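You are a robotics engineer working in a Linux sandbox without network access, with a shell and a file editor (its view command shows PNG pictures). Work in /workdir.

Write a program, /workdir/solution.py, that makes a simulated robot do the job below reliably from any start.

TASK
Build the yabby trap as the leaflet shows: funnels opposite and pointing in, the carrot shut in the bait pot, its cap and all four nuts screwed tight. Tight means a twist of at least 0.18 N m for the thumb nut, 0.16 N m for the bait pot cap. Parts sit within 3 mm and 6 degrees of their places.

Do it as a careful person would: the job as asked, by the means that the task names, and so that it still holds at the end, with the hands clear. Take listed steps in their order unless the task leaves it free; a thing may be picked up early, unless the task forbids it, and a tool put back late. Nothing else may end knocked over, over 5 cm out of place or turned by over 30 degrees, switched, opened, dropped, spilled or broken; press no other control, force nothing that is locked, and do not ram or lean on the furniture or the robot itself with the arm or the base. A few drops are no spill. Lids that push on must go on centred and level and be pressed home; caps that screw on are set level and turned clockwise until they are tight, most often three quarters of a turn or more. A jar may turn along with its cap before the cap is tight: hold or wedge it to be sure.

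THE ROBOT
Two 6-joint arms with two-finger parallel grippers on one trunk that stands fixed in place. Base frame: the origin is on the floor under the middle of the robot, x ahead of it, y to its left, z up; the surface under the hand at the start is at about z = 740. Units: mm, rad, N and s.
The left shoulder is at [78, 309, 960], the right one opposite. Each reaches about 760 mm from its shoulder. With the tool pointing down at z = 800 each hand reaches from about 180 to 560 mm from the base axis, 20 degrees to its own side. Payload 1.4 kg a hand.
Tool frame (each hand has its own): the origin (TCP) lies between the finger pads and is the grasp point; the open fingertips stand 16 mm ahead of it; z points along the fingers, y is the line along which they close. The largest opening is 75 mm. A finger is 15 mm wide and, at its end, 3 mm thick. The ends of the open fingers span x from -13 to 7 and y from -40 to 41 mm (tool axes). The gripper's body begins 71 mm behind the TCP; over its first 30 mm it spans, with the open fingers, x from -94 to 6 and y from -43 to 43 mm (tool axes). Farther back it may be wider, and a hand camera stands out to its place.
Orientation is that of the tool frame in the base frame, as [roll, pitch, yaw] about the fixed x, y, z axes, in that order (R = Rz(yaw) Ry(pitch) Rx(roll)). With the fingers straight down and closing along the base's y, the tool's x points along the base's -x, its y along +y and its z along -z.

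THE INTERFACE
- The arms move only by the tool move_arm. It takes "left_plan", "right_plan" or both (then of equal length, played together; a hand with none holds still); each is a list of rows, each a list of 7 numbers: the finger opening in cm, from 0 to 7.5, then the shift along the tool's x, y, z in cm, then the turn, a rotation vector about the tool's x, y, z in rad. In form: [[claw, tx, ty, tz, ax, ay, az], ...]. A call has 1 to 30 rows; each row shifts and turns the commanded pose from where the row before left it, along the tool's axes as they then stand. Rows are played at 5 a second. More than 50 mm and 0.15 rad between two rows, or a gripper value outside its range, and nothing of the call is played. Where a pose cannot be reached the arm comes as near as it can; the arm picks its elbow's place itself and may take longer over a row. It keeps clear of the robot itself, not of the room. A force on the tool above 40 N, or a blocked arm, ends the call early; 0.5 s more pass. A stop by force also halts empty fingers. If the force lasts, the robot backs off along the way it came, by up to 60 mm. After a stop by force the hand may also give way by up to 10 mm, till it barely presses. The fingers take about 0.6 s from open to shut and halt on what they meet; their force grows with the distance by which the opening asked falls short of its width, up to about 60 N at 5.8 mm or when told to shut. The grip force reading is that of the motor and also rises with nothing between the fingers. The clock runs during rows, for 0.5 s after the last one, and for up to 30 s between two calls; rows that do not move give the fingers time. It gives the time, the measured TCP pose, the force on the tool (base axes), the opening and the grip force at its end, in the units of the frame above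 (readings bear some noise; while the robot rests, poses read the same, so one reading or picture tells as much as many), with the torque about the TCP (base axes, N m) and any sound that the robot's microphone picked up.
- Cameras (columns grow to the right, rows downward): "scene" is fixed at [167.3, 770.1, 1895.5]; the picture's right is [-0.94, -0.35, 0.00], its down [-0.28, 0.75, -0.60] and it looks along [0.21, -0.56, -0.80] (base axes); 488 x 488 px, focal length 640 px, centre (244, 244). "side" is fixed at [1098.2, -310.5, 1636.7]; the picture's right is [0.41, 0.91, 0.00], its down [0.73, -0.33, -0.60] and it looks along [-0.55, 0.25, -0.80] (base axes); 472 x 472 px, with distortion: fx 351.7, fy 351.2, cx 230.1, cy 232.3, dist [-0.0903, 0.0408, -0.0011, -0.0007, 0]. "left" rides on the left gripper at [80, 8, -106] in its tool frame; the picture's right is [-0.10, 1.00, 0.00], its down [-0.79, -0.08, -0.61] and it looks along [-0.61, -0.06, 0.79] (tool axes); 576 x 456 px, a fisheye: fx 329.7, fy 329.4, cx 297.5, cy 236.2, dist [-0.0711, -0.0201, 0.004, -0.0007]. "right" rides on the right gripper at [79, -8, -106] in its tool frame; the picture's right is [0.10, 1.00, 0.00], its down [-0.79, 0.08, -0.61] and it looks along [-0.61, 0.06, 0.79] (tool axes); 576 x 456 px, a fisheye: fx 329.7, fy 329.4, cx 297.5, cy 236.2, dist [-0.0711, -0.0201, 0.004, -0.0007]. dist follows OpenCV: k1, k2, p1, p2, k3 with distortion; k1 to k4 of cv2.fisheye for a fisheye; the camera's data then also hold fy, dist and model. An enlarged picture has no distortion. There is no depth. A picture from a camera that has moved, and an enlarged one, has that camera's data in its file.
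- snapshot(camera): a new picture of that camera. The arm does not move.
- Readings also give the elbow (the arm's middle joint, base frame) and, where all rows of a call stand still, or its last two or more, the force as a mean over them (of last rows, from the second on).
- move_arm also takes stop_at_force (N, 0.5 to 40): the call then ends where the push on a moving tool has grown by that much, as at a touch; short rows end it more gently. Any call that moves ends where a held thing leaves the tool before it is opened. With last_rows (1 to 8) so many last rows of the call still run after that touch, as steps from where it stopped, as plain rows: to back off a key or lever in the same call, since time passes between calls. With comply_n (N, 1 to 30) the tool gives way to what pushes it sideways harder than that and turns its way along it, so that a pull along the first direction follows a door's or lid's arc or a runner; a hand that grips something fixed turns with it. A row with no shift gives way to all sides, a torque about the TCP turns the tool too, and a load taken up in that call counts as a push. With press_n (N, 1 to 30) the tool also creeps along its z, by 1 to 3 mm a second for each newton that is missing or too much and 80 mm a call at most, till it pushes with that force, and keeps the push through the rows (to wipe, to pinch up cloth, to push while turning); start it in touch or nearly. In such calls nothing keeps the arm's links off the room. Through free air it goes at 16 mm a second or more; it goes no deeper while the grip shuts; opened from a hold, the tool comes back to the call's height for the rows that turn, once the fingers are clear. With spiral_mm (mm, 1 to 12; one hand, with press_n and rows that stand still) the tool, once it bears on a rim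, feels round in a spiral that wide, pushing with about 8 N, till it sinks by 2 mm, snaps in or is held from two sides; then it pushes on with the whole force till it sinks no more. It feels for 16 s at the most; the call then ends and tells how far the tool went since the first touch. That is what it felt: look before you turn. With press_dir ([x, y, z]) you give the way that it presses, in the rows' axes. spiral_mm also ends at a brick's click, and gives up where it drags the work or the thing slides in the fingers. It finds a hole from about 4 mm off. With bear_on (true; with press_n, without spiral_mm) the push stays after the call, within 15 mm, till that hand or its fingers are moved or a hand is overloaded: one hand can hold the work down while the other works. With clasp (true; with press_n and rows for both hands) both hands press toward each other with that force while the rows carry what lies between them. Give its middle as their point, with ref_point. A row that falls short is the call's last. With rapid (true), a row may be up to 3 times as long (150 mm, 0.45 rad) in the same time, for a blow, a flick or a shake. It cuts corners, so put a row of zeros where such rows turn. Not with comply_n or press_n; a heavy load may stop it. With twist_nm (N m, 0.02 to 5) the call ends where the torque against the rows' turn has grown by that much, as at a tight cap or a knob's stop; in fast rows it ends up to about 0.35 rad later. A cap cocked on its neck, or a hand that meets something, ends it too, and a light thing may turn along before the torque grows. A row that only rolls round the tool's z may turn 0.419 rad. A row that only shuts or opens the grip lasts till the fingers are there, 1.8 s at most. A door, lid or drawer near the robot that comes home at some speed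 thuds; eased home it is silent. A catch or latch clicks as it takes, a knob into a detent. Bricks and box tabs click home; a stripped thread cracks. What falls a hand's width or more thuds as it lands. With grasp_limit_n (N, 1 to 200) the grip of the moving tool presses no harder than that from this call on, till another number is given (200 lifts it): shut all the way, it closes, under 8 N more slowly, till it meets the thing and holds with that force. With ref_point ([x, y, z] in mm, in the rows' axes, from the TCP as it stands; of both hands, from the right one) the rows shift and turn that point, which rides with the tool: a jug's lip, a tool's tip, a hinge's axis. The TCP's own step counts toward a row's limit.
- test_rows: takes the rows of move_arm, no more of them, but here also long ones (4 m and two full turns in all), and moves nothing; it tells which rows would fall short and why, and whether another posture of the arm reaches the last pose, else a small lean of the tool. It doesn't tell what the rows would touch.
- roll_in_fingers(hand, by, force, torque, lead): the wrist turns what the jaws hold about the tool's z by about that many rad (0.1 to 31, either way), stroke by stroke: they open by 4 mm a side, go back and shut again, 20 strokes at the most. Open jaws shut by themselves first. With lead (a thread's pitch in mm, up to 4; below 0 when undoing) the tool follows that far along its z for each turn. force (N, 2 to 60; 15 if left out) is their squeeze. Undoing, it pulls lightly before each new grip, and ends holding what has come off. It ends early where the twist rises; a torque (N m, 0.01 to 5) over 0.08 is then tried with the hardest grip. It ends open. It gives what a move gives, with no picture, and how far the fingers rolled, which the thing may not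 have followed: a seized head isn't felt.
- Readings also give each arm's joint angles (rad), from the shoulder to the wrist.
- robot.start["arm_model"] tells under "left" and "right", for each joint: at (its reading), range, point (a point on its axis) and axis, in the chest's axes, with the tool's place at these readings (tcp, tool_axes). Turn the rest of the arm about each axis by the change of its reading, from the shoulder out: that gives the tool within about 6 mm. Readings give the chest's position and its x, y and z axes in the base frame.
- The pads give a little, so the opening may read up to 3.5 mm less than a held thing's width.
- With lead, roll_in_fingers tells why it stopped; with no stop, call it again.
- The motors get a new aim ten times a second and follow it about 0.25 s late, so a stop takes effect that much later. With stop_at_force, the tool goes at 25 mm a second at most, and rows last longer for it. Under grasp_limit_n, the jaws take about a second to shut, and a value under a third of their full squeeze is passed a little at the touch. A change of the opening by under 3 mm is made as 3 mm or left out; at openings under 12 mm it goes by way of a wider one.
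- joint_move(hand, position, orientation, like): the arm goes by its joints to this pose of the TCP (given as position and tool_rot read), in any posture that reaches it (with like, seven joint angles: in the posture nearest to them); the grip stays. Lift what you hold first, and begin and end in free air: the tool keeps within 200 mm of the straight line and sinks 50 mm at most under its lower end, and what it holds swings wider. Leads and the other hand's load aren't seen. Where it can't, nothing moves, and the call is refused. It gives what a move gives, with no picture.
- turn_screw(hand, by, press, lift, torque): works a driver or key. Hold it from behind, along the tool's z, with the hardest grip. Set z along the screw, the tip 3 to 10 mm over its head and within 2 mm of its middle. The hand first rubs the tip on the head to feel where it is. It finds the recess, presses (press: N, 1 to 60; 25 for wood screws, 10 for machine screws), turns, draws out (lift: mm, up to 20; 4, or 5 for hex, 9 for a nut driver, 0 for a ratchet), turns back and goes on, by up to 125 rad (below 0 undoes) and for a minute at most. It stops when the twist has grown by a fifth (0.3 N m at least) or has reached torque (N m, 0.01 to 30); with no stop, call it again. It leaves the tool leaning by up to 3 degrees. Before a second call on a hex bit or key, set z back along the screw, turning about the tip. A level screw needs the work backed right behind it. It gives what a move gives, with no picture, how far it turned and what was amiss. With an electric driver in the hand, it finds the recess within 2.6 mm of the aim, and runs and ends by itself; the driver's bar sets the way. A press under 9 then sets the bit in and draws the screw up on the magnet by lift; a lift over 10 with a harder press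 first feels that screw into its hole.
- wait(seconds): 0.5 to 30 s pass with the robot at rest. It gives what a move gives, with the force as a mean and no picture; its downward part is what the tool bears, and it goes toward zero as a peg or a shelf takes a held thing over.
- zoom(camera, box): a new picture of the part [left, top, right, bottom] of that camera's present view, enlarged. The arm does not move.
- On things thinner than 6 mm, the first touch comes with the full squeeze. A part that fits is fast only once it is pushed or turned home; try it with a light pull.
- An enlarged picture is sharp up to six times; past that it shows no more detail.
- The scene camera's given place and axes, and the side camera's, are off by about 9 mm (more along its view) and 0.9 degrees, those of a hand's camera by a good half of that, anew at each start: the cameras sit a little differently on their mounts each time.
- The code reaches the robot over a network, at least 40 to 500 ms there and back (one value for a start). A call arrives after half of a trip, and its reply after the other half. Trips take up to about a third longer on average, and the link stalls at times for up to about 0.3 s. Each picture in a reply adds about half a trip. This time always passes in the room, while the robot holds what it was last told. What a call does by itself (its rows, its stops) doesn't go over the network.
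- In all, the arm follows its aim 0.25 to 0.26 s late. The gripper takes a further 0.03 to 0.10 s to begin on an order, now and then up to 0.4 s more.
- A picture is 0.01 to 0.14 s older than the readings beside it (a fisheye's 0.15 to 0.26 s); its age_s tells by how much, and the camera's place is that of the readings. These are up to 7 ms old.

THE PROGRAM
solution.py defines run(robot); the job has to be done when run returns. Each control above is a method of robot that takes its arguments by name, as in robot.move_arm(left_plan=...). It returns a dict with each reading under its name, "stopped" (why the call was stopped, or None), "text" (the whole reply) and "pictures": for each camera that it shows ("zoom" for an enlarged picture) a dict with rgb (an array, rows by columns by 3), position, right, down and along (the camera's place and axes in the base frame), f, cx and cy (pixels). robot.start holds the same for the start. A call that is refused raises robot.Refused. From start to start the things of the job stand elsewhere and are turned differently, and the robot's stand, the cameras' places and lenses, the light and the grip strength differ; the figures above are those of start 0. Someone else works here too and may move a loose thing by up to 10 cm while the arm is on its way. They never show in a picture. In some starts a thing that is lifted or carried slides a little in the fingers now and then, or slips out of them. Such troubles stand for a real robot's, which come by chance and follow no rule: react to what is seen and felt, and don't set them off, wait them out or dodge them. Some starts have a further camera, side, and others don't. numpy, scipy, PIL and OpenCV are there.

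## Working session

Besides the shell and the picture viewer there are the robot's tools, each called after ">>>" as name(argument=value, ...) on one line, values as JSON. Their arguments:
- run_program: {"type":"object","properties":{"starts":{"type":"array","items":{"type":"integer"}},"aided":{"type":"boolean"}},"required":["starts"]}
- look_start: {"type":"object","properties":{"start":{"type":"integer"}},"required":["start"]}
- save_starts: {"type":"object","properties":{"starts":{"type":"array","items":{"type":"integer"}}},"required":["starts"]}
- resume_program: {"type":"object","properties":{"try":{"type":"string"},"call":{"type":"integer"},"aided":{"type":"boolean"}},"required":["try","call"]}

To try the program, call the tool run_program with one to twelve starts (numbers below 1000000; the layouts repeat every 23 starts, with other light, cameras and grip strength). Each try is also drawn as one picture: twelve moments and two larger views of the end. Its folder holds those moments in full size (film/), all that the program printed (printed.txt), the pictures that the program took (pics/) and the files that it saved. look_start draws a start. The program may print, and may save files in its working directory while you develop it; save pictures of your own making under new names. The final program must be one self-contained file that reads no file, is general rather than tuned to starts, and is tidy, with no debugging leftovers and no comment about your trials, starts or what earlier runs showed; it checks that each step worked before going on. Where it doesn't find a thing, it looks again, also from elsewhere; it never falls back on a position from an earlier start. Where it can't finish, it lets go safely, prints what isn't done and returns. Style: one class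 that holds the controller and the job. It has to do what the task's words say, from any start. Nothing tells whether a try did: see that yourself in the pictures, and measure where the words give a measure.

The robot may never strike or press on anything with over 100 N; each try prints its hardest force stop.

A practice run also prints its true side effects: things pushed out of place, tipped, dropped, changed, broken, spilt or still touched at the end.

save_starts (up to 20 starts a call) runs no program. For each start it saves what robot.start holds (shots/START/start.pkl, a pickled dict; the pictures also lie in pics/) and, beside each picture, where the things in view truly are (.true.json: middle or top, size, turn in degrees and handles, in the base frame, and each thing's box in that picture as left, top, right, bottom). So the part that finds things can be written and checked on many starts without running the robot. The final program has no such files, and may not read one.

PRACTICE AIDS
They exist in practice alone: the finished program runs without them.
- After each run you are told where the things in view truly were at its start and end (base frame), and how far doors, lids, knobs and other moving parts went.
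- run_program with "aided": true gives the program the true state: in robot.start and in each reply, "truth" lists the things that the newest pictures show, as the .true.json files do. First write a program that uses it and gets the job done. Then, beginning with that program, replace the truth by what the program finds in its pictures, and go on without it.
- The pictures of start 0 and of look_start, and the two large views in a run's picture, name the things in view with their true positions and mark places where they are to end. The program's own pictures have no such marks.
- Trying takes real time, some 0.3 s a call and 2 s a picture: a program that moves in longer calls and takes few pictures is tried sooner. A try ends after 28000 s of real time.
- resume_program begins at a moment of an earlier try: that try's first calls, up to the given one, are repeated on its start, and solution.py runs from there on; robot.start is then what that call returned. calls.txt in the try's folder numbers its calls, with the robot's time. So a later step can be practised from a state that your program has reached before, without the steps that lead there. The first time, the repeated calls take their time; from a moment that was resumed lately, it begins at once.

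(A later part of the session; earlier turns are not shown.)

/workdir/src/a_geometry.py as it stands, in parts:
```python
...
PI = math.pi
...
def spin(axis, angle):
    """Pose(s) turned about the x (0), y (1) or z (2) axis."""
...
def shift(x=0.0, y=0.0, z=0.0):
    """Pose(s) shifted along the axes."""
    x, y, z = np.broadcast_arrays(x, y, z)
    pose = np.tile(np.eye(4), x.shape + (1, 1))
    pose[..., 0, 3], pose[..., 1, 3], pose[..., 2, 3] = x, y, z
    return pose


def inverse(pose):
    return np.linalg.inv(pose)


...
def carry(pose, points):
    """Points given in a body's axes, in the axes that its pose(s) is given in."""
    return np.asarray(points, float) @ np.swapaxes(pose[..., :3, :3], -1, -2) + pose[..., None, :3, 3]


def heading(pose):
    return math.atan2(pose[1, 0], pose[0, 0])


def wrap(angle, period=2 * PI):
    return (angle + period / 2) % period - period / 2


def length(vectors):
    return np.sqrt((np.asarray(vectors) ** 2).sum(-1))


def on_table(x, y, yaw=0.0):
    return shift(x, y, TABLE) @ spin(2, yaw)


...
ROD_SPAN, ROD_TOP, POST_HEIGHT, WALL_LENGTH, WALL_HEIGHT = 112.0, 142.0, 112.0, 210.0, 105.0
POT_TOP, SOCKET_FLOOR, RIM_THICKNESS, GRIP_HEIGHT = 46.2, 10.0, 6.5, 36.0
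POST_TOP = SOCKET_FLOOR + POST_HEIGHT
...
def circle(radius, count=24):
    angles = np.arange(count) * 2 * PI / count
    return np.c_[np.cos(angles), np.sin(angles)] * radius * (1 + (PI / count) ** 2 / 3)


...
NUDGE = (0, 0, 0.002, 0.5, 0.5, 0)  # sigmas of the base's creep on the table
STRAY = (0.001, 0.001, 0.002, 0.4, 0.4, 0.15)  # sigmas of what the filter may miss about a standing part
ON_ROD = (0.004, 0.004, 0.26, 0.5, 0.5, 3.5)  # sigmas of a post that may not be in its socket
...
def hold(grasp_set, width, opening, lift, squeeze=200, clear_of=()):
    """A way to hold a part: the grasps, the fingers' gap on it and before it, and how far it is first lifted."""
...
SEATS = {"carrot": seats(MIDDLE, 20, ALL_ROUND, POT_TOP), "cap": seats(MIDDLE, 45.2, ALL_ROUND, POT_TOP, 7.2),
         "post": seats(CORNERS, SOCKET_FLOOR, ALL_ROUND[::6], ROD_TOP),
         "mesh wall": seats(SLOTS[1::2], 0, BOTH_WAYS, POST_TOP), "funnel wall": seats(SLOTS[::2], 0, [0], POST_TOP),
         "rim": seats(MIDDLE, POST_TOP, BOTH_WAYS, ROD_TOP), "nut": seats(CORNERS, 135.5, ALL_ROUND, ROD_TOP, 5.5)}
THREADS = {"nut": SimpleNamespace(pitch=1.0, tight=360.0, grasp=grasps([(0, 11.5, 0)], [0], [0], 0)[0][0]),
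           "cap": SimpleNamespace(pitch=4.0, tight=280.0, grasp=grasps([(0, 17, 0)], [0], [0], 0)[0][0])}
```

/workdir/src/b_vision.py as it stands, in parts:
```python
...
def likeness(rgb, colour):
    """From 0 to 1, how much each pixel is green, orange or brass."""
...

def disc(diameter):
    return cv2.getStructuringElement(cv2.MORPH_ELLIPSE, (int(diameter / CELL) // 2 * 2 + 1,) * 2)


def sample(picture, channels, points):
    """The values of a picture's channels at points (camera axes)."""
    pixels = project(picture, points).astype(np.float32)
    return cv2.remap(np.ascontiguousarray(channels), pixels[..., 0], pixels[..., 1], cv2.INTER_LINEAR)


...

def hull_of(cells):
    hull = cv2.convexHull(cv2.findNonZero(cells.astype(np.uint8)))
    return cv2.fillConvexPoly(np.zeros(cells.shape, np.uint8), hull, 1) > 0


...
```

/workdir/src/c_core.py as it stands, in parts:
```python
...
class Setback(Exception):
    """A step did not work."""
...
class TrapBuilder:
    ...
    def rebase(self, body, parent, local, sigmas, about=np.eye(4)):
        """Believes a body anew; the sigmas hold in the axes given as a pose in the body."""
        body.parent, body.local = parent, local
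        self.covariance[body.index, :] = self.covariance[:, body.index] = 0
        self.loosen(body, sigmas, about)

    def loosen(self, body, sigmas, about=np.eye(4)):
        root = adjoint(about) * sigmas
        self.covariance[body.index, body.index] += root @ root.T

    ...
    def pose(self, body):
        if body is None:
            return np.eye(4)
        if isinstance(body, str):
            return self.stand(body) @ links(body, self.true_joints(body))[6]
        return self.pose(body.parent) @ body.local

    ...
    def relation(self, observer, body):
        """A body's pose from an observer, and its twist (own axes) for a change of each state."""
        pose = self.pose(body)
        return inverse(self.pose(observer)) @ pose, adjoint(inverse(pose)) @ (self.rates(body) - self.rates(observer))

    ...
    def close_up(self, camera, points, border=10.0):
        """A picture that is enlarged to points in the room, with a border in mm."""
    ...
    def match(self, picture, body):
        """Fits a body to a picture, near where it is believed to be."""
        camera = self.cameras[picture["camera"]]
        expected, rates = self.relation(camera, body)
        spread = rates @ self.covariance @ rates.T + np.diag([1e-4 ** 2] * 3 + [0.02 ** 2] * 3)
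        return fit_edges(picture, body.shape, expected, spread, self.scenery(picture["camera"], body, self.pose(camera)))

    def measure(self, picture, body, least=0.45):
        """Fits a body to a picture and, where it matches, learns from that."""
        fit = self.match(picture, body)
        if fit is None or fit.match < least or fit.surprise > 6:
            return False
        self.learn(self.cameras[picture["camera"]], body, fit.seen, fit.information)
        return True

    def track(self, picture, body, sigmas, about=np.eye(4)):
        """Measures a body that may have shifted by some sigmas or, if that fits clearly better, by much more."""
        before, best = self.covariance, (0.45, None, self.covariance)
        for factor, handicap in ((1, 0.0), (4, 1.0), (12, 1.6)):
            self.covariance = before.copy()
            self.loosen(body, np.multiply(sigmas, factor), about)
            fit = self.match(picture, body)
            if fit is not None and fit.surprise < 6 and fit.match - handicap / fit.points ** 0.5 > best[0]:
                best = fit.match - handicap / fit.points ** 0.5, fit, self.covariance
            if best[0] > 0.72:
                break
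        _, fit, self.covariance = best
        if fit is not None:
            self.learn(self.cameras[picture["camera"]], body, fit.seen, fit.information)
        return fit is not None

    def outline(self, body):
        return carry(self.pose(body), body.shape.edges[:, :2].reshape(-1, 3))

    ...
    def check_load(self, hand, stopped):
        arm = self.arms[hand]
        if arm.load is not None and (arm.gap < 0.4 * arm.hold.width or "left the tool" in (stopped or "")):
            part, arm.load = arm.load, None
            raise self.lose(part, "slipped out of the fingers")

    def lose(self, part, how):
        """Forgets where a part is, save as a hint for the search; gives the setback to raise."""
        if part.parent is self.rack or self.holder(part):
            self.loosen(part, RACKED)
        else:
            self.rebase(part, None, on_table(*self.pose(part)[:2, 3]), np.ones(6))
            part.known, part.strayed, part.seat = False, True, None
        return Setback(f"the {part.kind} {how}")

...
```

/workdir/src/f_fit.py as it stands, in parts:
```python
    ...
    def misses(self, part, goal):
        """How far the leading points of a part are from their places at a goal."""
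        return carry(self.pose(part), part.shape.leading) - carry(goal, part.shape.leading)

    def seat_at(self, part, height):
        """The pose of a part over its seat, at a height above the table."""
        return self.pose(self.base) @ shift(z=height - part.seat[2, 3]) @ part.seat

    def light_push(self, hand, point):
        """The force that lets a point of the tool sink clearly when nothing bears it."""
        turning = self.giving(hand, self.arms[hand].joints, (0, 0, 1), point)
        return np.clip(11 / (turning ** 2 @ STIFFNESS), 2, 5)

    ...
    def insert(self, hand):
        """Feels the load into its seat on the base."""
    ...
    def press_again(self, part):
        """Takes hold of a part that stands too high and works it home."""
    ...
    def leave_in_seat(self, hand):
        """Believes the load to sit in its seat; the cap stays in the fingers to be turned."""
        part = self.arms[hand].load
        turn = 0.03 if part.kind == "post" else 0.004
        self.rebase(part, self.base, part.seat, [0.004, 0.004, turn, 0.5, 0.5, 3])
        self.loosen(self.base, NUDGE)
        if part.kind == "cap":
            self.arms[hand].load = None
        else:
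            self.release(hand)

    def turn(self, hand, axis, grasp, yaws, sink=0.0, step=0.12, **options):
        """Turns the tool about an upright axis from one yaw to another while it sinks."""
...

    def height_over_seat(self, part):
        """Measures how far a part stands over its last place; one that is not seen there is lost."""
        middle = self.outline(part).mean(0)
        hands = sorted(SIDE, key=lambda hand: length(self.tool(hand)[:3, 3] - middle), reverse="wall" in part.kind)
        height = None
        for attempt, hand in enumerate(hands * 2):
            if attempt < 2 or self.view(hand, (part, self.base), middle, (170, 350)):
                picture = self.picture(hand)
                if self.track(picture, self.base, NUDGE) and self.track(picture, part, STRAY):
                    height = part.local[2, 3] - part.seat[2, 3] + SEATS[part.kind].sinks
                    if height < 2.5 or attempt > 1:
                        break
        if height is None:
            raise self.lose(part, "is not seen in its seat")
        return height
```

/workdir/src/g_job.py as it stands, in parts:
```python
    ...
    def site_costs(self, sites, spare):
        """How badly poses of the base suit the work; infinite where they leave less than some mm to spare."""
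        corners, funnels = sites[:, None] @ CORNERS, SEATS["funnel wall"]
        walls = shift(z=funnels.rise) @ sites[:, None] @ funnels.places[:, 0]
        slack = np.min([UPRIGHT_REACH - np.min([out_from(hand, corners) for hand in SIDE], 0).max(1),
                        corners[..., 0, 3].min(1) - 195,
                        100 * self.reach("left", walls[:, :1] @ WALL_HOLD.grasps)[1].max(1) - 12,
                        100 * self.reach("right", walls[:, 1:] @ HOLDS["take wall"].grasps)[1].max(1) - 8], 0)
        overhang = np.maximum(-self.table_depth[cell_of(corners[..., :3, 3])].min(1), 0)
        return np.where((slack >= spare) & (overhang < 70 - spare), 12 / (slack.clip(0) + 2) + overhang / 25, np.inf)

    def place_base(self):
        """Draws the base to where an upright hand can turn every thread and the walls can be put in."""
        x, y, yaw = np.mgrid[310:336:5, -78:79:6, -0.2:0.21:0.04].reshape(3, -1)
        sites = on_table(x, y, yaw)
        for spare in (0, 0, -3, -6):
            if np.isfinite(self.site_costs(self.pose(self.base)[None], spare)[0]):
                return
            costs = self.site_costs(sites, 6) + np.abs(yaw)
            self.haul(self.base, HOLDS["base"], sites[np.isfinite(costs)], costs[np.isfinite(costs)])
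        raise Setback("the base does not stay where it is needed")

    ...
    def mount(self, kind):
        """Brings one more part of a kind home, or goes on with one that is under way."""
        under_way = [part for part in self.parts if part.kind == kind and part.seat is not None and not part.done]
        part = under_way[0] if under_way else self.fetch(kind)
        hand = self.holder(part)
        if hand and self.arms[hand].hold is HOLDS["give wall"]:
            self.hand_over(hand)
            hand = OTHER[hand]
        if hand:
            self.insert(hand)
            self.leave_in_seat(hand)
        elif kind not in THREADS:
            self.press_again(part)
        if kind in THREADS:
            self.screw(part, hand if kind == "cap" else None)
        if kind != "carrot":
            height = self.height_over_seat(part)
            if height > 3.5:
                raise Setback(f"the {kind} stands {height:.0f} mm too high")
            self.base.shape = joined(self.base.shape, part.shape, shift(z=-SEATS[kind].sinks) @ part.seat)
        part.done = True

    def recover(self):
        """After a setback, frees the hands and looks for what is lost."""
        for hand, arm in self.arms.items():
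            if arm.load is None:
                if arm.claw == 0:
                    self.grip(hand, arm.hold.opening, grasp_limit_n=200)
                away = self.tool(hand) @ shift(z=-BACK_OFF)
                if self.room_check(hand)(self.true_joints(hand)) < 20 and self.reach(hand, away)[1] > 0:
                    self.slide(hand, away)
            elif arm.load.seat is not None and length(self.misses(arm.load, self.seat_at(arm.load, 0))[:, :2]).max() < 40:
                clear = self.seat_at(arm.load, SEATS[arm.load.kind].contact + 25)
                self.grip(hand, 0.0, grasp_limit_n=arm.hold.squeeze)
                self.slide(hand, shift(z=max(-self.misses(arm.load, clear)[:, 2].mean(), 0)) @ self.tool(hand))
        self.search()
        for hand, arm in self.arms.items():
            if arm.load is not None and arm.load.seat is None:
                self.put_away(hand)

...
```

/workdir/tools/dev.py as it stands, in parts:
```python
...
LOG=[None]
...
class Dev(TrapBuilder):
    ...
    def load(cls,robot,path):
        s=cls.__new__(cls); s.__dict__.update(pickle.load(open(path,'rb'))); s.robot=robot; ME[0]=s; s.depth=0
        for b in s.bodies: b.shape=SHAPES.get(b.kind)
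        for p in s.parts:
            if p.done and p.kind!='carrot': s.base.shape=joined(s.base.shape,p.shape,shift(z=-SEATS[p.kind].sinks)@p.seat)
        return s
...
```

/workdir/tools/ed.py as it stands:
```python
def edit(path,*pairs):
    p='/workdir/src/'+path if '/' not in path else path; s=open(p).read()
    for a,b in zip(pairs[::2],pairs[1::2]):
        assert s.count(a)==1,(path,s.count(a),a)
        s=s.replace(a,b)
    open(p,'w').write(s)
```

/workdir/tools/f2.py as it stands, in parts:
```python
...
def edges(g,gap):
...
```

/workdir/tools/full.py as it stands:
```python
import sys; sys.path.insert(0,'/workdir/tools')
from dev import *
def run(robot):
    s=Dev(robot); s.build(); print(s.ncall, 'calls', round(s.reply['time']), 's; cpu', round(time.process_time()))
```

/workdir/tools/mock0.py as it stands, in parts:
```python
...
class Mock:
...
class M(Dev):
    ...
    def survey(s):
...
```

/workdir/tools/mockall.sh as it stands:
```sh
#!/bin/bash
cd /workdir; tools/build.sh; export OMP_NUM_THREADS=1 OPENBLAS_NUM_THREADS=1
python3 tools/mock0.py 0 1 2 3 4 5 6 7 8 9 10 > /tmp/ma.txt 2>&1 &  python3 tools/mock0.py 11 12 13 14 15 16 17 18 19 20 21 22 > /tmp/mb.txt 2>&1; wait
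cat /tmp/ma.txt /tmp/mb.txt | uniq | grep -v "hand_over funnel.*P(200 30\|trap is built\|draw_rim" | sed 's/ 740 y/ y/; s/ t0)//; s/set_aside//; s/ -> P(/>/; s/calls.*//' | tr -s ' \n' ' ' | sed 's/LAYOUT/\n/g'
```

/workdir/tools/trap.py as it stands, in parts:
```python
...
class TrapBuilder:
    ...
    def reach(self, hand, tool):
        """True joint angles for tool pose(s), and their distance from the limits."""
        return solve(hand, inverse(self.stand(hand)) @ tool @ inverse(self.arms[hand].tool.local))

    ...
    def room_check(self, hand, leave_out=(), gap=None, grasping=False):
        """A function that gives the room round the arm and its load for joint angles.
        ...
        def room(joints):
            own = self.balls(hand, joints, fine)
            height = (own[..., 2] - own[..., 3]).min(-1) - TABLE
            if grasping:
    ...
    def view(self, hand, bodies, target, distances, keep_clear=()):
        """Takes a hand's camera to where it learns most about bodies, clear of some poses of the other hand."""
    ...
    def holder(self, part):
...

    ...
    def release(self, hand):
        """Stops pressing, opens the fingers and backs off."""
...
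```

View /workdir/v/z.png

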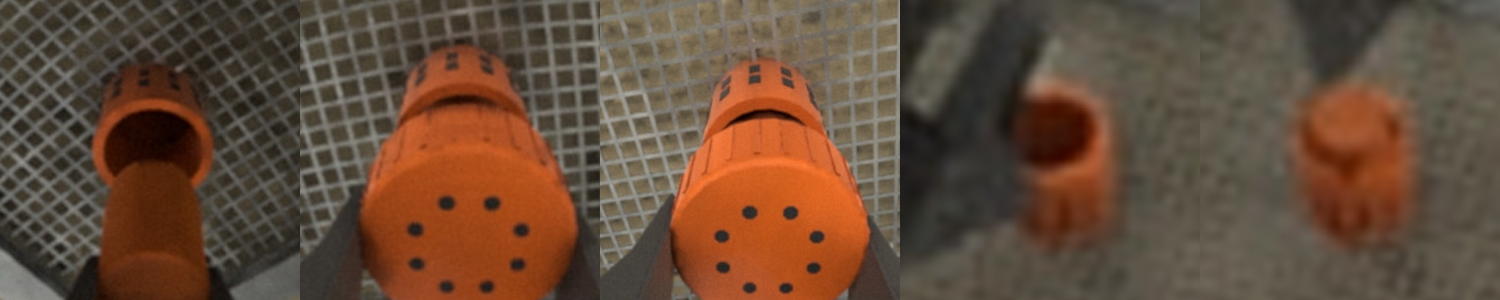

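```bash
cd /workdir; python3 - <<'E'
import sys; sys.path.insert(0,'tools')
from ed import edit
edit('b_vision.py','''def disc(diameter):''','''def proof(fit, kind):
    """How well a fit proves a part; a post has to show its ends, as any rod or leg has upright edges."""
    if fit is None:
        return 0.0
    return min(fit.match, fit.level_match if kind == "post" else 1) - 0.006 * fit.surprise ** 2


def disc(diameter):''',
'''def hull_of(cells):''','''def pot_is_filled(picture, base):
    """Whether the pot's mouth is as bright an orange as its lip, for a pose of the base in the camera's axes."""
    rings = np.array([np.c_[circle(radius), np.full(24, POT_TOP)] for radius in (6, 19.6)])
    rgb = sample(picture, picture["rgb"], carry(base, rings))
    mouth, lip = np.median(likeness(rgb, "orange") * rgb[..., 0], 1)
    return mouth > max(0.75 * lip, 30)


def hull_of(cells):''')
edit('d_find.py','''            if fit is not None:
                trials.append((fit.match - 0.006 * fit.surprise ** 2 - 0.03 * posture[1], posture, fit))
        merit, posture, fit = max(trials, default=(0, 0, None), key=lambda trial: trial[:2])
''','''            trials.append((proof(fit, part.kind) - 0.03 * posture[1], posture, fit))
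        merit, posture, fit = max(trials, key=lambda trial: trial[:2])
''')
edit('c_core.py','''            part, arm.load = arm.load, None
            raise''','''            part, arm.load = arm.load, None
            if self.over_seat(part, 15):
                self.put_in_seat(part)
            raise''',
'''        """Forgets where a part is, save as a hint for the search; gives the setback to raise."""
        if part.parent is self.rack or self.holder(part):''','''        """Doubts where a part is or, for a loose one, keeps it only as a hint; gives the setback to raise."""
        if part.parent in (self.rack, self.base) or self.holder(part):''')
edit('f_fit.py','''    def light_push(self''','''    def over_seat(self, part, within):
        return part.seat is not None and length(self.misses(part, self.seat_at(part, 0))[:, :2]).max() < within

    def put_in_seat(self, part):
        self.rebase(part, self.base, part.seat, [0.004, 0.004, 0.004, 0.5, 0.5, 3])
        self.loosen(self.base, NUDGE)

    def light_push(self''',
'''        turn = 0.03 if part.kind == "post" else 0.004
        self.rebase(part, self.base, part.seat, [0.004, 0.004, turn, 0.5, 0.5, 3])
        self.loosen(self.base, NUDGE)
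        if part.kind == "cap":''','''        self.put_in_seat(part)
        if part.kind == "cap":''',
'''                self.release(hand)
                self.height_over_seat(part)
''','''                self.release(hand)
''',
'''    def height_over_seat(self, part):''','''    def see_in_seat(self, hand, part):
        """Measures a part on the base; a post is sought anew, as it may have turned on its rod."""
        picture = self.picture(hand)
        if not self.track(picture, self.base, NUDGE):
            return False
        if part.kind == "carrot":
            return pot_is_filled(picture, self.relation(self.cameras[hand], self.base)[0])
        if part.kind != "post":
            return self.track(picture, part, STRAY)
        picture, trials = self.close_up(hand, self.outline(part)), []
        self.measure(picture, self.base)
        for turn in (-PI / 6, PI / 6, 0):
            self.rebase(part, self.base, part.seat @ shift(z=3) @ spin(2, turn), ON_ROD)
            trials.append((proof(self.match(picture, part), part.kind), turn))
        merit, turn = max(trials)
        part.local = part.local @ spin(2, turn)
        return merit > 0.58 and self.measure(picture, part)

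    def height_over_seat(self, part):''',
'''            if attempt < 2 or self.view(hand, (part, self.base), middle, (170, 350)):
                picture = self.picture(hand)
                if self.track(picture, self.base, NUDGE) and self.track(picture, part, STRAY):
                    height = part.local[2, 3] - part.seat[2, 3] + SEATS[part.kind].sinks
                    if height < 2.5 or attempt > 1:
                        break
        if height is None:
            raise''','''            if (attempt < 2 or self.view(hand, (part, self.base), middle, (170, 350))) and self.see_in_seat(hand, part):
                off = inverse(part.seat) @ part.local
                height = off[2, 3] + SEATS[part.kind].sinks
                if part.kind == "post" and abs(wrap(heading(off), PI / 2)) > 0.15:
                    height = max(height, SOCKET_DEPTH)
                if height < 2.5 or attempt > 1:
                    break
        if height is None:
            part.parent, part.local = None, self.pose(part)
            raise''',
'for attempt, hand in enumerate(hands * 2):','for attempt, hand in enumerate(hands * 3):')
edit('a_geometry.py','POT_TOP, SOCKET_FLOOR, RIM_THICKNESS, GRIP_HEIGHT = 46.2, 10.0, 6.5, 36.0','POT_TOP, SOCKET_FLOOR, SOCKET_DEPTH, RIM_THICKNESS, GRIP_HEIGHT = 46.2, 10.0, 6.0, 6.5, 36.0')
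edit('g_job.py','''        elif kind not in THREADS:
            self.press_again(part)''','''        elif self.height_over_seat(part) > 3.5 and kind not in THREADS:
            self.press_again(part)''',
'''        if kind != "carrot":
            height = self.height_over_seat(part)
            if height > 3.5:
                raise Setback(f"the {kind} stands {height:.0f} mm too high")
            self.base''','''        height = self.height_over_seat(part)
        if height > 3.5:
            raise Setback(f"the {kind} stands {height:.0f} mm too high")
        if kind != "carrot":
            self.base''',
'''elif arm.load.seat is not None and length(self.misses(arm.load, self.seat_at(arm.load, 0))[:, :2]).max() < 40:''','''elif self.over_seat(arm.load, 40):''')
E
tools/mockall.sh
```

```text
 0 nut@361,4>320 200 y-110 haul base@588,-44>315 -36 y0 post@613,405>420 420 y-100 post@419,419>240 160 y-100 
 1 cap@382,-145>360 -300 y-89 nut@329,-18>300 280 y94 nut@318,119>280 380 y136 haul base@571,102>315 36 y-0 
 2 nut@368,-115>360 -400 y61 haul base@610,52>325 6 y0 
 3 nut@320,-119>320 -220 y-8 nut@314,-5>300 -340 y-105 nut@506,-56>420 -200 y-166 haul base@423,211>325 0 y-0 cap@650,-304>440 -340 y5 
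 4 nut@343,-131>300 -280 y-29 nut@427,-232>380 -260 y114 haul base@606,-49>315 -36 y0 post@670,317>420 420 y-88 post@419,419>280 180 y-111 nut@478,-237>380 -380 y-85 haul rim@771,-362>611 -322 y-178 
 5 nut@354,-55>420 -240 y-68 nut@420,-136>400 -340 y-9 haul base@602,49>320 12 y0 
 6 nut@334,-155>320 -220 y-25 nut@417,-84>420 -220 y80 haul base@583,15>325 0 y0 
 7 nut@379,56>300 260 y-134 haul base@573,49>320 24 y-0 
 8 cap@329,-63>280 -420 y38 nut@405,-93>420 -200 y14 haul base@570,112>325 0 y-0 
 9 rim@594,-134>360 -540 y92 nut@277,-70>260 -220 y139 nut@338,207>280 400 y92 nut@361,-115>440 -320 y-141 haul base@500,213>325 0 y-0 
 10 nut@365,7>340 220 y-90 haul base@573,-42>320 -0 y0 
 11 nut@436,88>280 300 y17 nut@406,-118>420 -320 y74 nut@370,-7>280 -200 y-92 haul base@638,105>320 18 y0 
 12 nut@334,70>320 260 y180 nut@382,-42>300 -300 y-33 haul base@595,47>325 18 y-2 
 13 haul base@625,-40>320 -0 y-0 nut@608,-228>360 -280 y-115 nut@529,-419>380 -420 y44 haul rim@787,-336>607 -396 y-175 
 14 nut@330,79>280 240 y179 nut@330,-112>320 -200 y32 haul base@598,34>320 24 y0 
 15 nut@372,76>280 220 y-34 nut@333,3>300 -220 y47 haul base@577,19>325 0 y0 
 16 cap@370,-159>360 -260 y-85 nut@334,80>300 220 y33 nut@418,-22>440 -360 y-22 haul base@623,-22>320 -18 y-0 
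 17 nut@396,50>340 240 y177 nut@442,-32>360 -220 y121 haul base@623,7>325 -0 y-0 
 18 nut@382,121>300 240 y114 nut@469,-167>460 -220 y135 haul base@574,14>325 0 y0 
 19 cap@497,-134>420 -220 y7 haul base@301,7>318 -5 y0 nut@543,-369>380 -300 y-108 haul rim@767,-253>607 -253 y-5 
 20 nut@351,115>320 260 y-77 nut@374,-53>280 -220 y-100 haul base@571,62>325 0 y0 
 21 cap@410,-21>300 280 y115 nut@380,-143>280 -220 y167 nut@300,-89>280 -400 y-40 haul base@620,104>325 6 y-0 
 22 rim@592,165>700 -300 y-59 carrot@391,-82>460 -200 y24 nut@279,213>580 140 y-33 nut@273,121>520 -120 y3 nut@476,44>540 60 y74 nut@247,161>40 660 y-155 haul base@411,402>325 24 y-2 cap@665,-51>380 260 y126 
```

```bash
cd /workdir; cat > /tmp/u10.py <<'E'
import sys; sys.path.insert(0,'/workdir/tools')
from mock0 import *
os.chdir('/tmp'); LOG[0]=open('/dev/null','w')
s=M(Mock(0)); s.survey()
for p in s.parts:
    if p.kind in ROUND or p.kind=='rim': p.local=shift(2000)@p.local
post=[p for p in s.parts if p.kind=='post'][0]; hold=HOLDS['post']
for corner,name in ((2,'near right'),(3,'far right'),(1,'near left')):
  print(name)
  for x in (305,315,325,335):
    o=[]
    for y in (-36,-24,-12,0,12,24,36):
        s.base.local=on_table(x,y); goals=s.base.local@SEATS['post'].places[corner][0]
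        T=np.array([goals,shift(z=SEATS['post'].rise)@goals])[:,None]@hold.grasps
        j,m=s.reach('left',T); room=s.room_check('left',[post],48,True)(j).min(0); ok=(m.min(0)>.06)&(room>1)
        o.append('%2d r%2.0f'%(ok.sum(),room[ok].max() if ok.any() else 0))
    print(x,' | '.join(o))
E
python3 /tmp/u10.py
```

```text
near right
305  0 r 0 |  0 r 0 |  0 r 0 |  2 r 7 |  5 r12 |  5 r11 |  7 r15
315  0 r 0 |  0 r 0 |  1 r12 |  3 r15 |  6 r20 |  7 r20 |  8 r20
325 11 r 7 | 12 r 7 | 14 r17 | 15 r16 | 18 r20 | 19 r20 | 21 r20
335 18 r17 | 19 r17 | 22 r17 | 23 r20 | 25 r20 | 27 r20 | 28 r20
far right
305 16 r20 | 19 r20 | 22 r20 | 24 r20 | 26 r20 | 28 r20 | 30 r20
315 15 r20 | 17 r20 | 20 r20 | 22 r20 | 25 r20 | 27 r20 | 29 r20
325 14 r20 | 16 r20 | 18 r20 | 21 r20 | 23 r20 | 25 r20 | 26 r20
335 11 r20 | 15 r20 | 16 r20 | 19 r20 | 21 r20 | 24 r20 | 25 r20
near left
305 14 r20 | 14 r20 | 14 r20 | 14 r20 | 14 r20 | 14 r20 | 14 r20
315 15 r20 | 14 r20 | 14 r20 | 14 r20 | 14 r20 | 14 r20 | 14 r20
325 29 r20 | 29 r20 | 29 r20 | 29 r20 | 28 r20 | 28 r20 | 28 r20
335 38 r20 | 38 r20 | 38 r20 | 38 r20 | 38 r20 | 38 r20 | 38 r20
```

```bash
cd /workdir; python3 - <<'E'
import sys; sys.path.insert(0,'tools')
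from ed import edit
edit('g_job.py','corners[..., 0, 3].min(1) - 195','corners[..., 0, 3].min(1) - 203','np.mgrid[310:336:5, -78:79:6, -0.2:0.21:0.04]','np.mgrid[321:334:3, -30:31:5, -0.12:0.13:0.02]')
E
tools/mockall.sh | sed 's/nut@[^ ]* [^ ]* y[^ ]* //g'; cp tools/full.py solution.py
```

```text
 0 haul base@588,-44>324 -20 y0 
 1 rim@585,-207>360 -420 y-104 cap@382,-145>420 -200 y-89 haul base@571,102>330 25 y-3 
 2 haul base@610,52>327 5 y0 
 3 haul base@423,211>330 0 y-0 cap@650,-304>440 -340 y5 
 4 Setback: there is no way to draw the base nearer. Stopped because there is no way to draw the base nearer. Not done: rim, cap, carrot, nut, nut, nut, nut, post, post, post, post, mesh wall, mesh wall, funnel wall, funnel wall. 
 5 haul base@602,49>324 15 y0 
 6 haul base@583,15>330 0 y0 
 7 haul base@573,49>327 25 y-2 
 8 cap@329,-63>280 -420 y38 haul base@570,112>330 0 y-0 
 9 rim@594,-134>360 -540 y92 haul base@500,213>330 0 y-0 
 10 haul base@573,-42>324 -0 y0 
 11 haul base@638,105>324 20 y0 
 12 haul base@595,47>324 15 y-0 
 13 haul base@625,-40>324 -0 y-0 haul rim@787,-336>607 -396 y-175 
 14 carrot@462,-173>420 -220 y125 haul base@598,34>330 0 y0 
 15 haul base@577,19>330 0 y0 
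 16 cap@370,-159>360 -260 y-85 haul base@623,-22>327 -5 y-0 
 17 haul base@623,7>330 -0 y-0 
 18 haul base@574,14>330 0 y0 
 19 cap@497,-134>420 -220 y7 haul base@301,7>324 -5 y-0 haul rim@767,-253>607 -253 y-5 
 20 haul base@571,62>330 0 y0 
 21 cap@410,-21>300 280 y115 haul base@620,104>327 5 y0 
 22 rim@592,165>700 -300 y-59 carrot@391,-82>460 -200 y24 haul base@411,402>330 25 y-3 cap@665,-51>380 260 y126 
```

```bash
cd /workdir; python3 - <<'E'
import sys; sys.path.insert(0,'tools')
from ed import edit
edit('g_job.py','''                        corners[..., 0, 3].min(1) - 203,''','''                        front - 180,''',
'''        slack = np.min([UPRIGHT''','''        front = corners[..., 0, 3].min(1)
        slack = np.min([UPRIGHT''',
'''        return np.where((slack >= spare) & (overhang < 70 - spare), 12 / (slack.clip(0) + 2) + overhang / 25, np.inf)
''','''        costs = 12 / (slack.clip(0) + 2) + np.maximum(213 - front, 0) / 6 + overhang / 25
        return np.where((slack >= spare) & (overhang < 70 - spare), costs, np.inf)
''',
'np.mgrid[321:334:3, -30:31:5, -0.12:0.13:0.02]','np.mgrid[300:336:5, -72:73:6, -0.2:0.21:0.04]',
'''        for spare in (0, 0, -3, -6):
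            if np.isfinite(self.site_costs(self.pose(self.base)[None], spare)[0]):
''','''        for spare, limit in ((0, 3), (0, 7), (-3, 12), (-6, 20)):
            if self.site_costs(self.pose(self.base)[None], spare)[0] < limit:
''')
E
tools/mockall.sh | sed 's/nut@[^ ]* [^ ]* y[^ ]* //g'; cp tools/full.py solution.py
```

```text
 0 haul base@588,-44>325 -18 y0 
 1 cap@382,-145>360 -300 y-89 haul base@571,102>315 36 y-0 
 2 haul base@610,52>325 6 y0 
 3 haul base@423,211>325 0 y-0 cap@650,-304>440 -340 y5 
 4 haul base@606,-49>310 -30 y0 post@670,317>420 420 y-65 post@419,419>260 200 y-42 haul rim@771,-362>631 -342 y-178 
 5 haul base@602,49>325 0 y0 
 6 haul base@583,15>325 0 y0 
 7 haul base@573,49>325 6 y-0 
 8 cap@329,-63>280 -420 y38 haul base@570,112>325 0 y-0 
 9 rim@594,-134>360 -540 y92 haul base@500,213>325 0 y-0 
 10 carrot@289,-198>300 -260 y-28 haul base@573,-42>325 -6 y0 
 11 cap@456,-192>420 -320 y14 haul base@638,105>325 0 y0 
 12 haul base@595,47>330 18 y-2 
 13 haul base@625,-40>325 -18 y-0 haul rim@787,-336>627 -336 y-175 
 14 carrot@462,-173>420 -240 y102 haul base@598,34>325 0 y0 
 15 haul base@577,19>325 0 y0 
 16 cap@370,-159>360 -260 y-62 haul base@623,-22>325 -0 y-0 
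 17 haul base@623,7>325 -0 y-0 
 18 haul base@574,14>325 0 y0 
 19 cap@497,-134>420 -220 y7 haul base@301,7>325 -6 y-0 haul rim@767,-253>607 -253 y-5 
 20 haul base@571,62>325 0 y0 
 21 cap@410,-21>300 280 y115 haul base@620,104>325 6 y-0 
 22 rim@592,165>700 -300 y-59 carrot@391,-82>460 -200 y47 haul base@411,402>330 18 y-2 cap@665,-51>380 260 y126 
```

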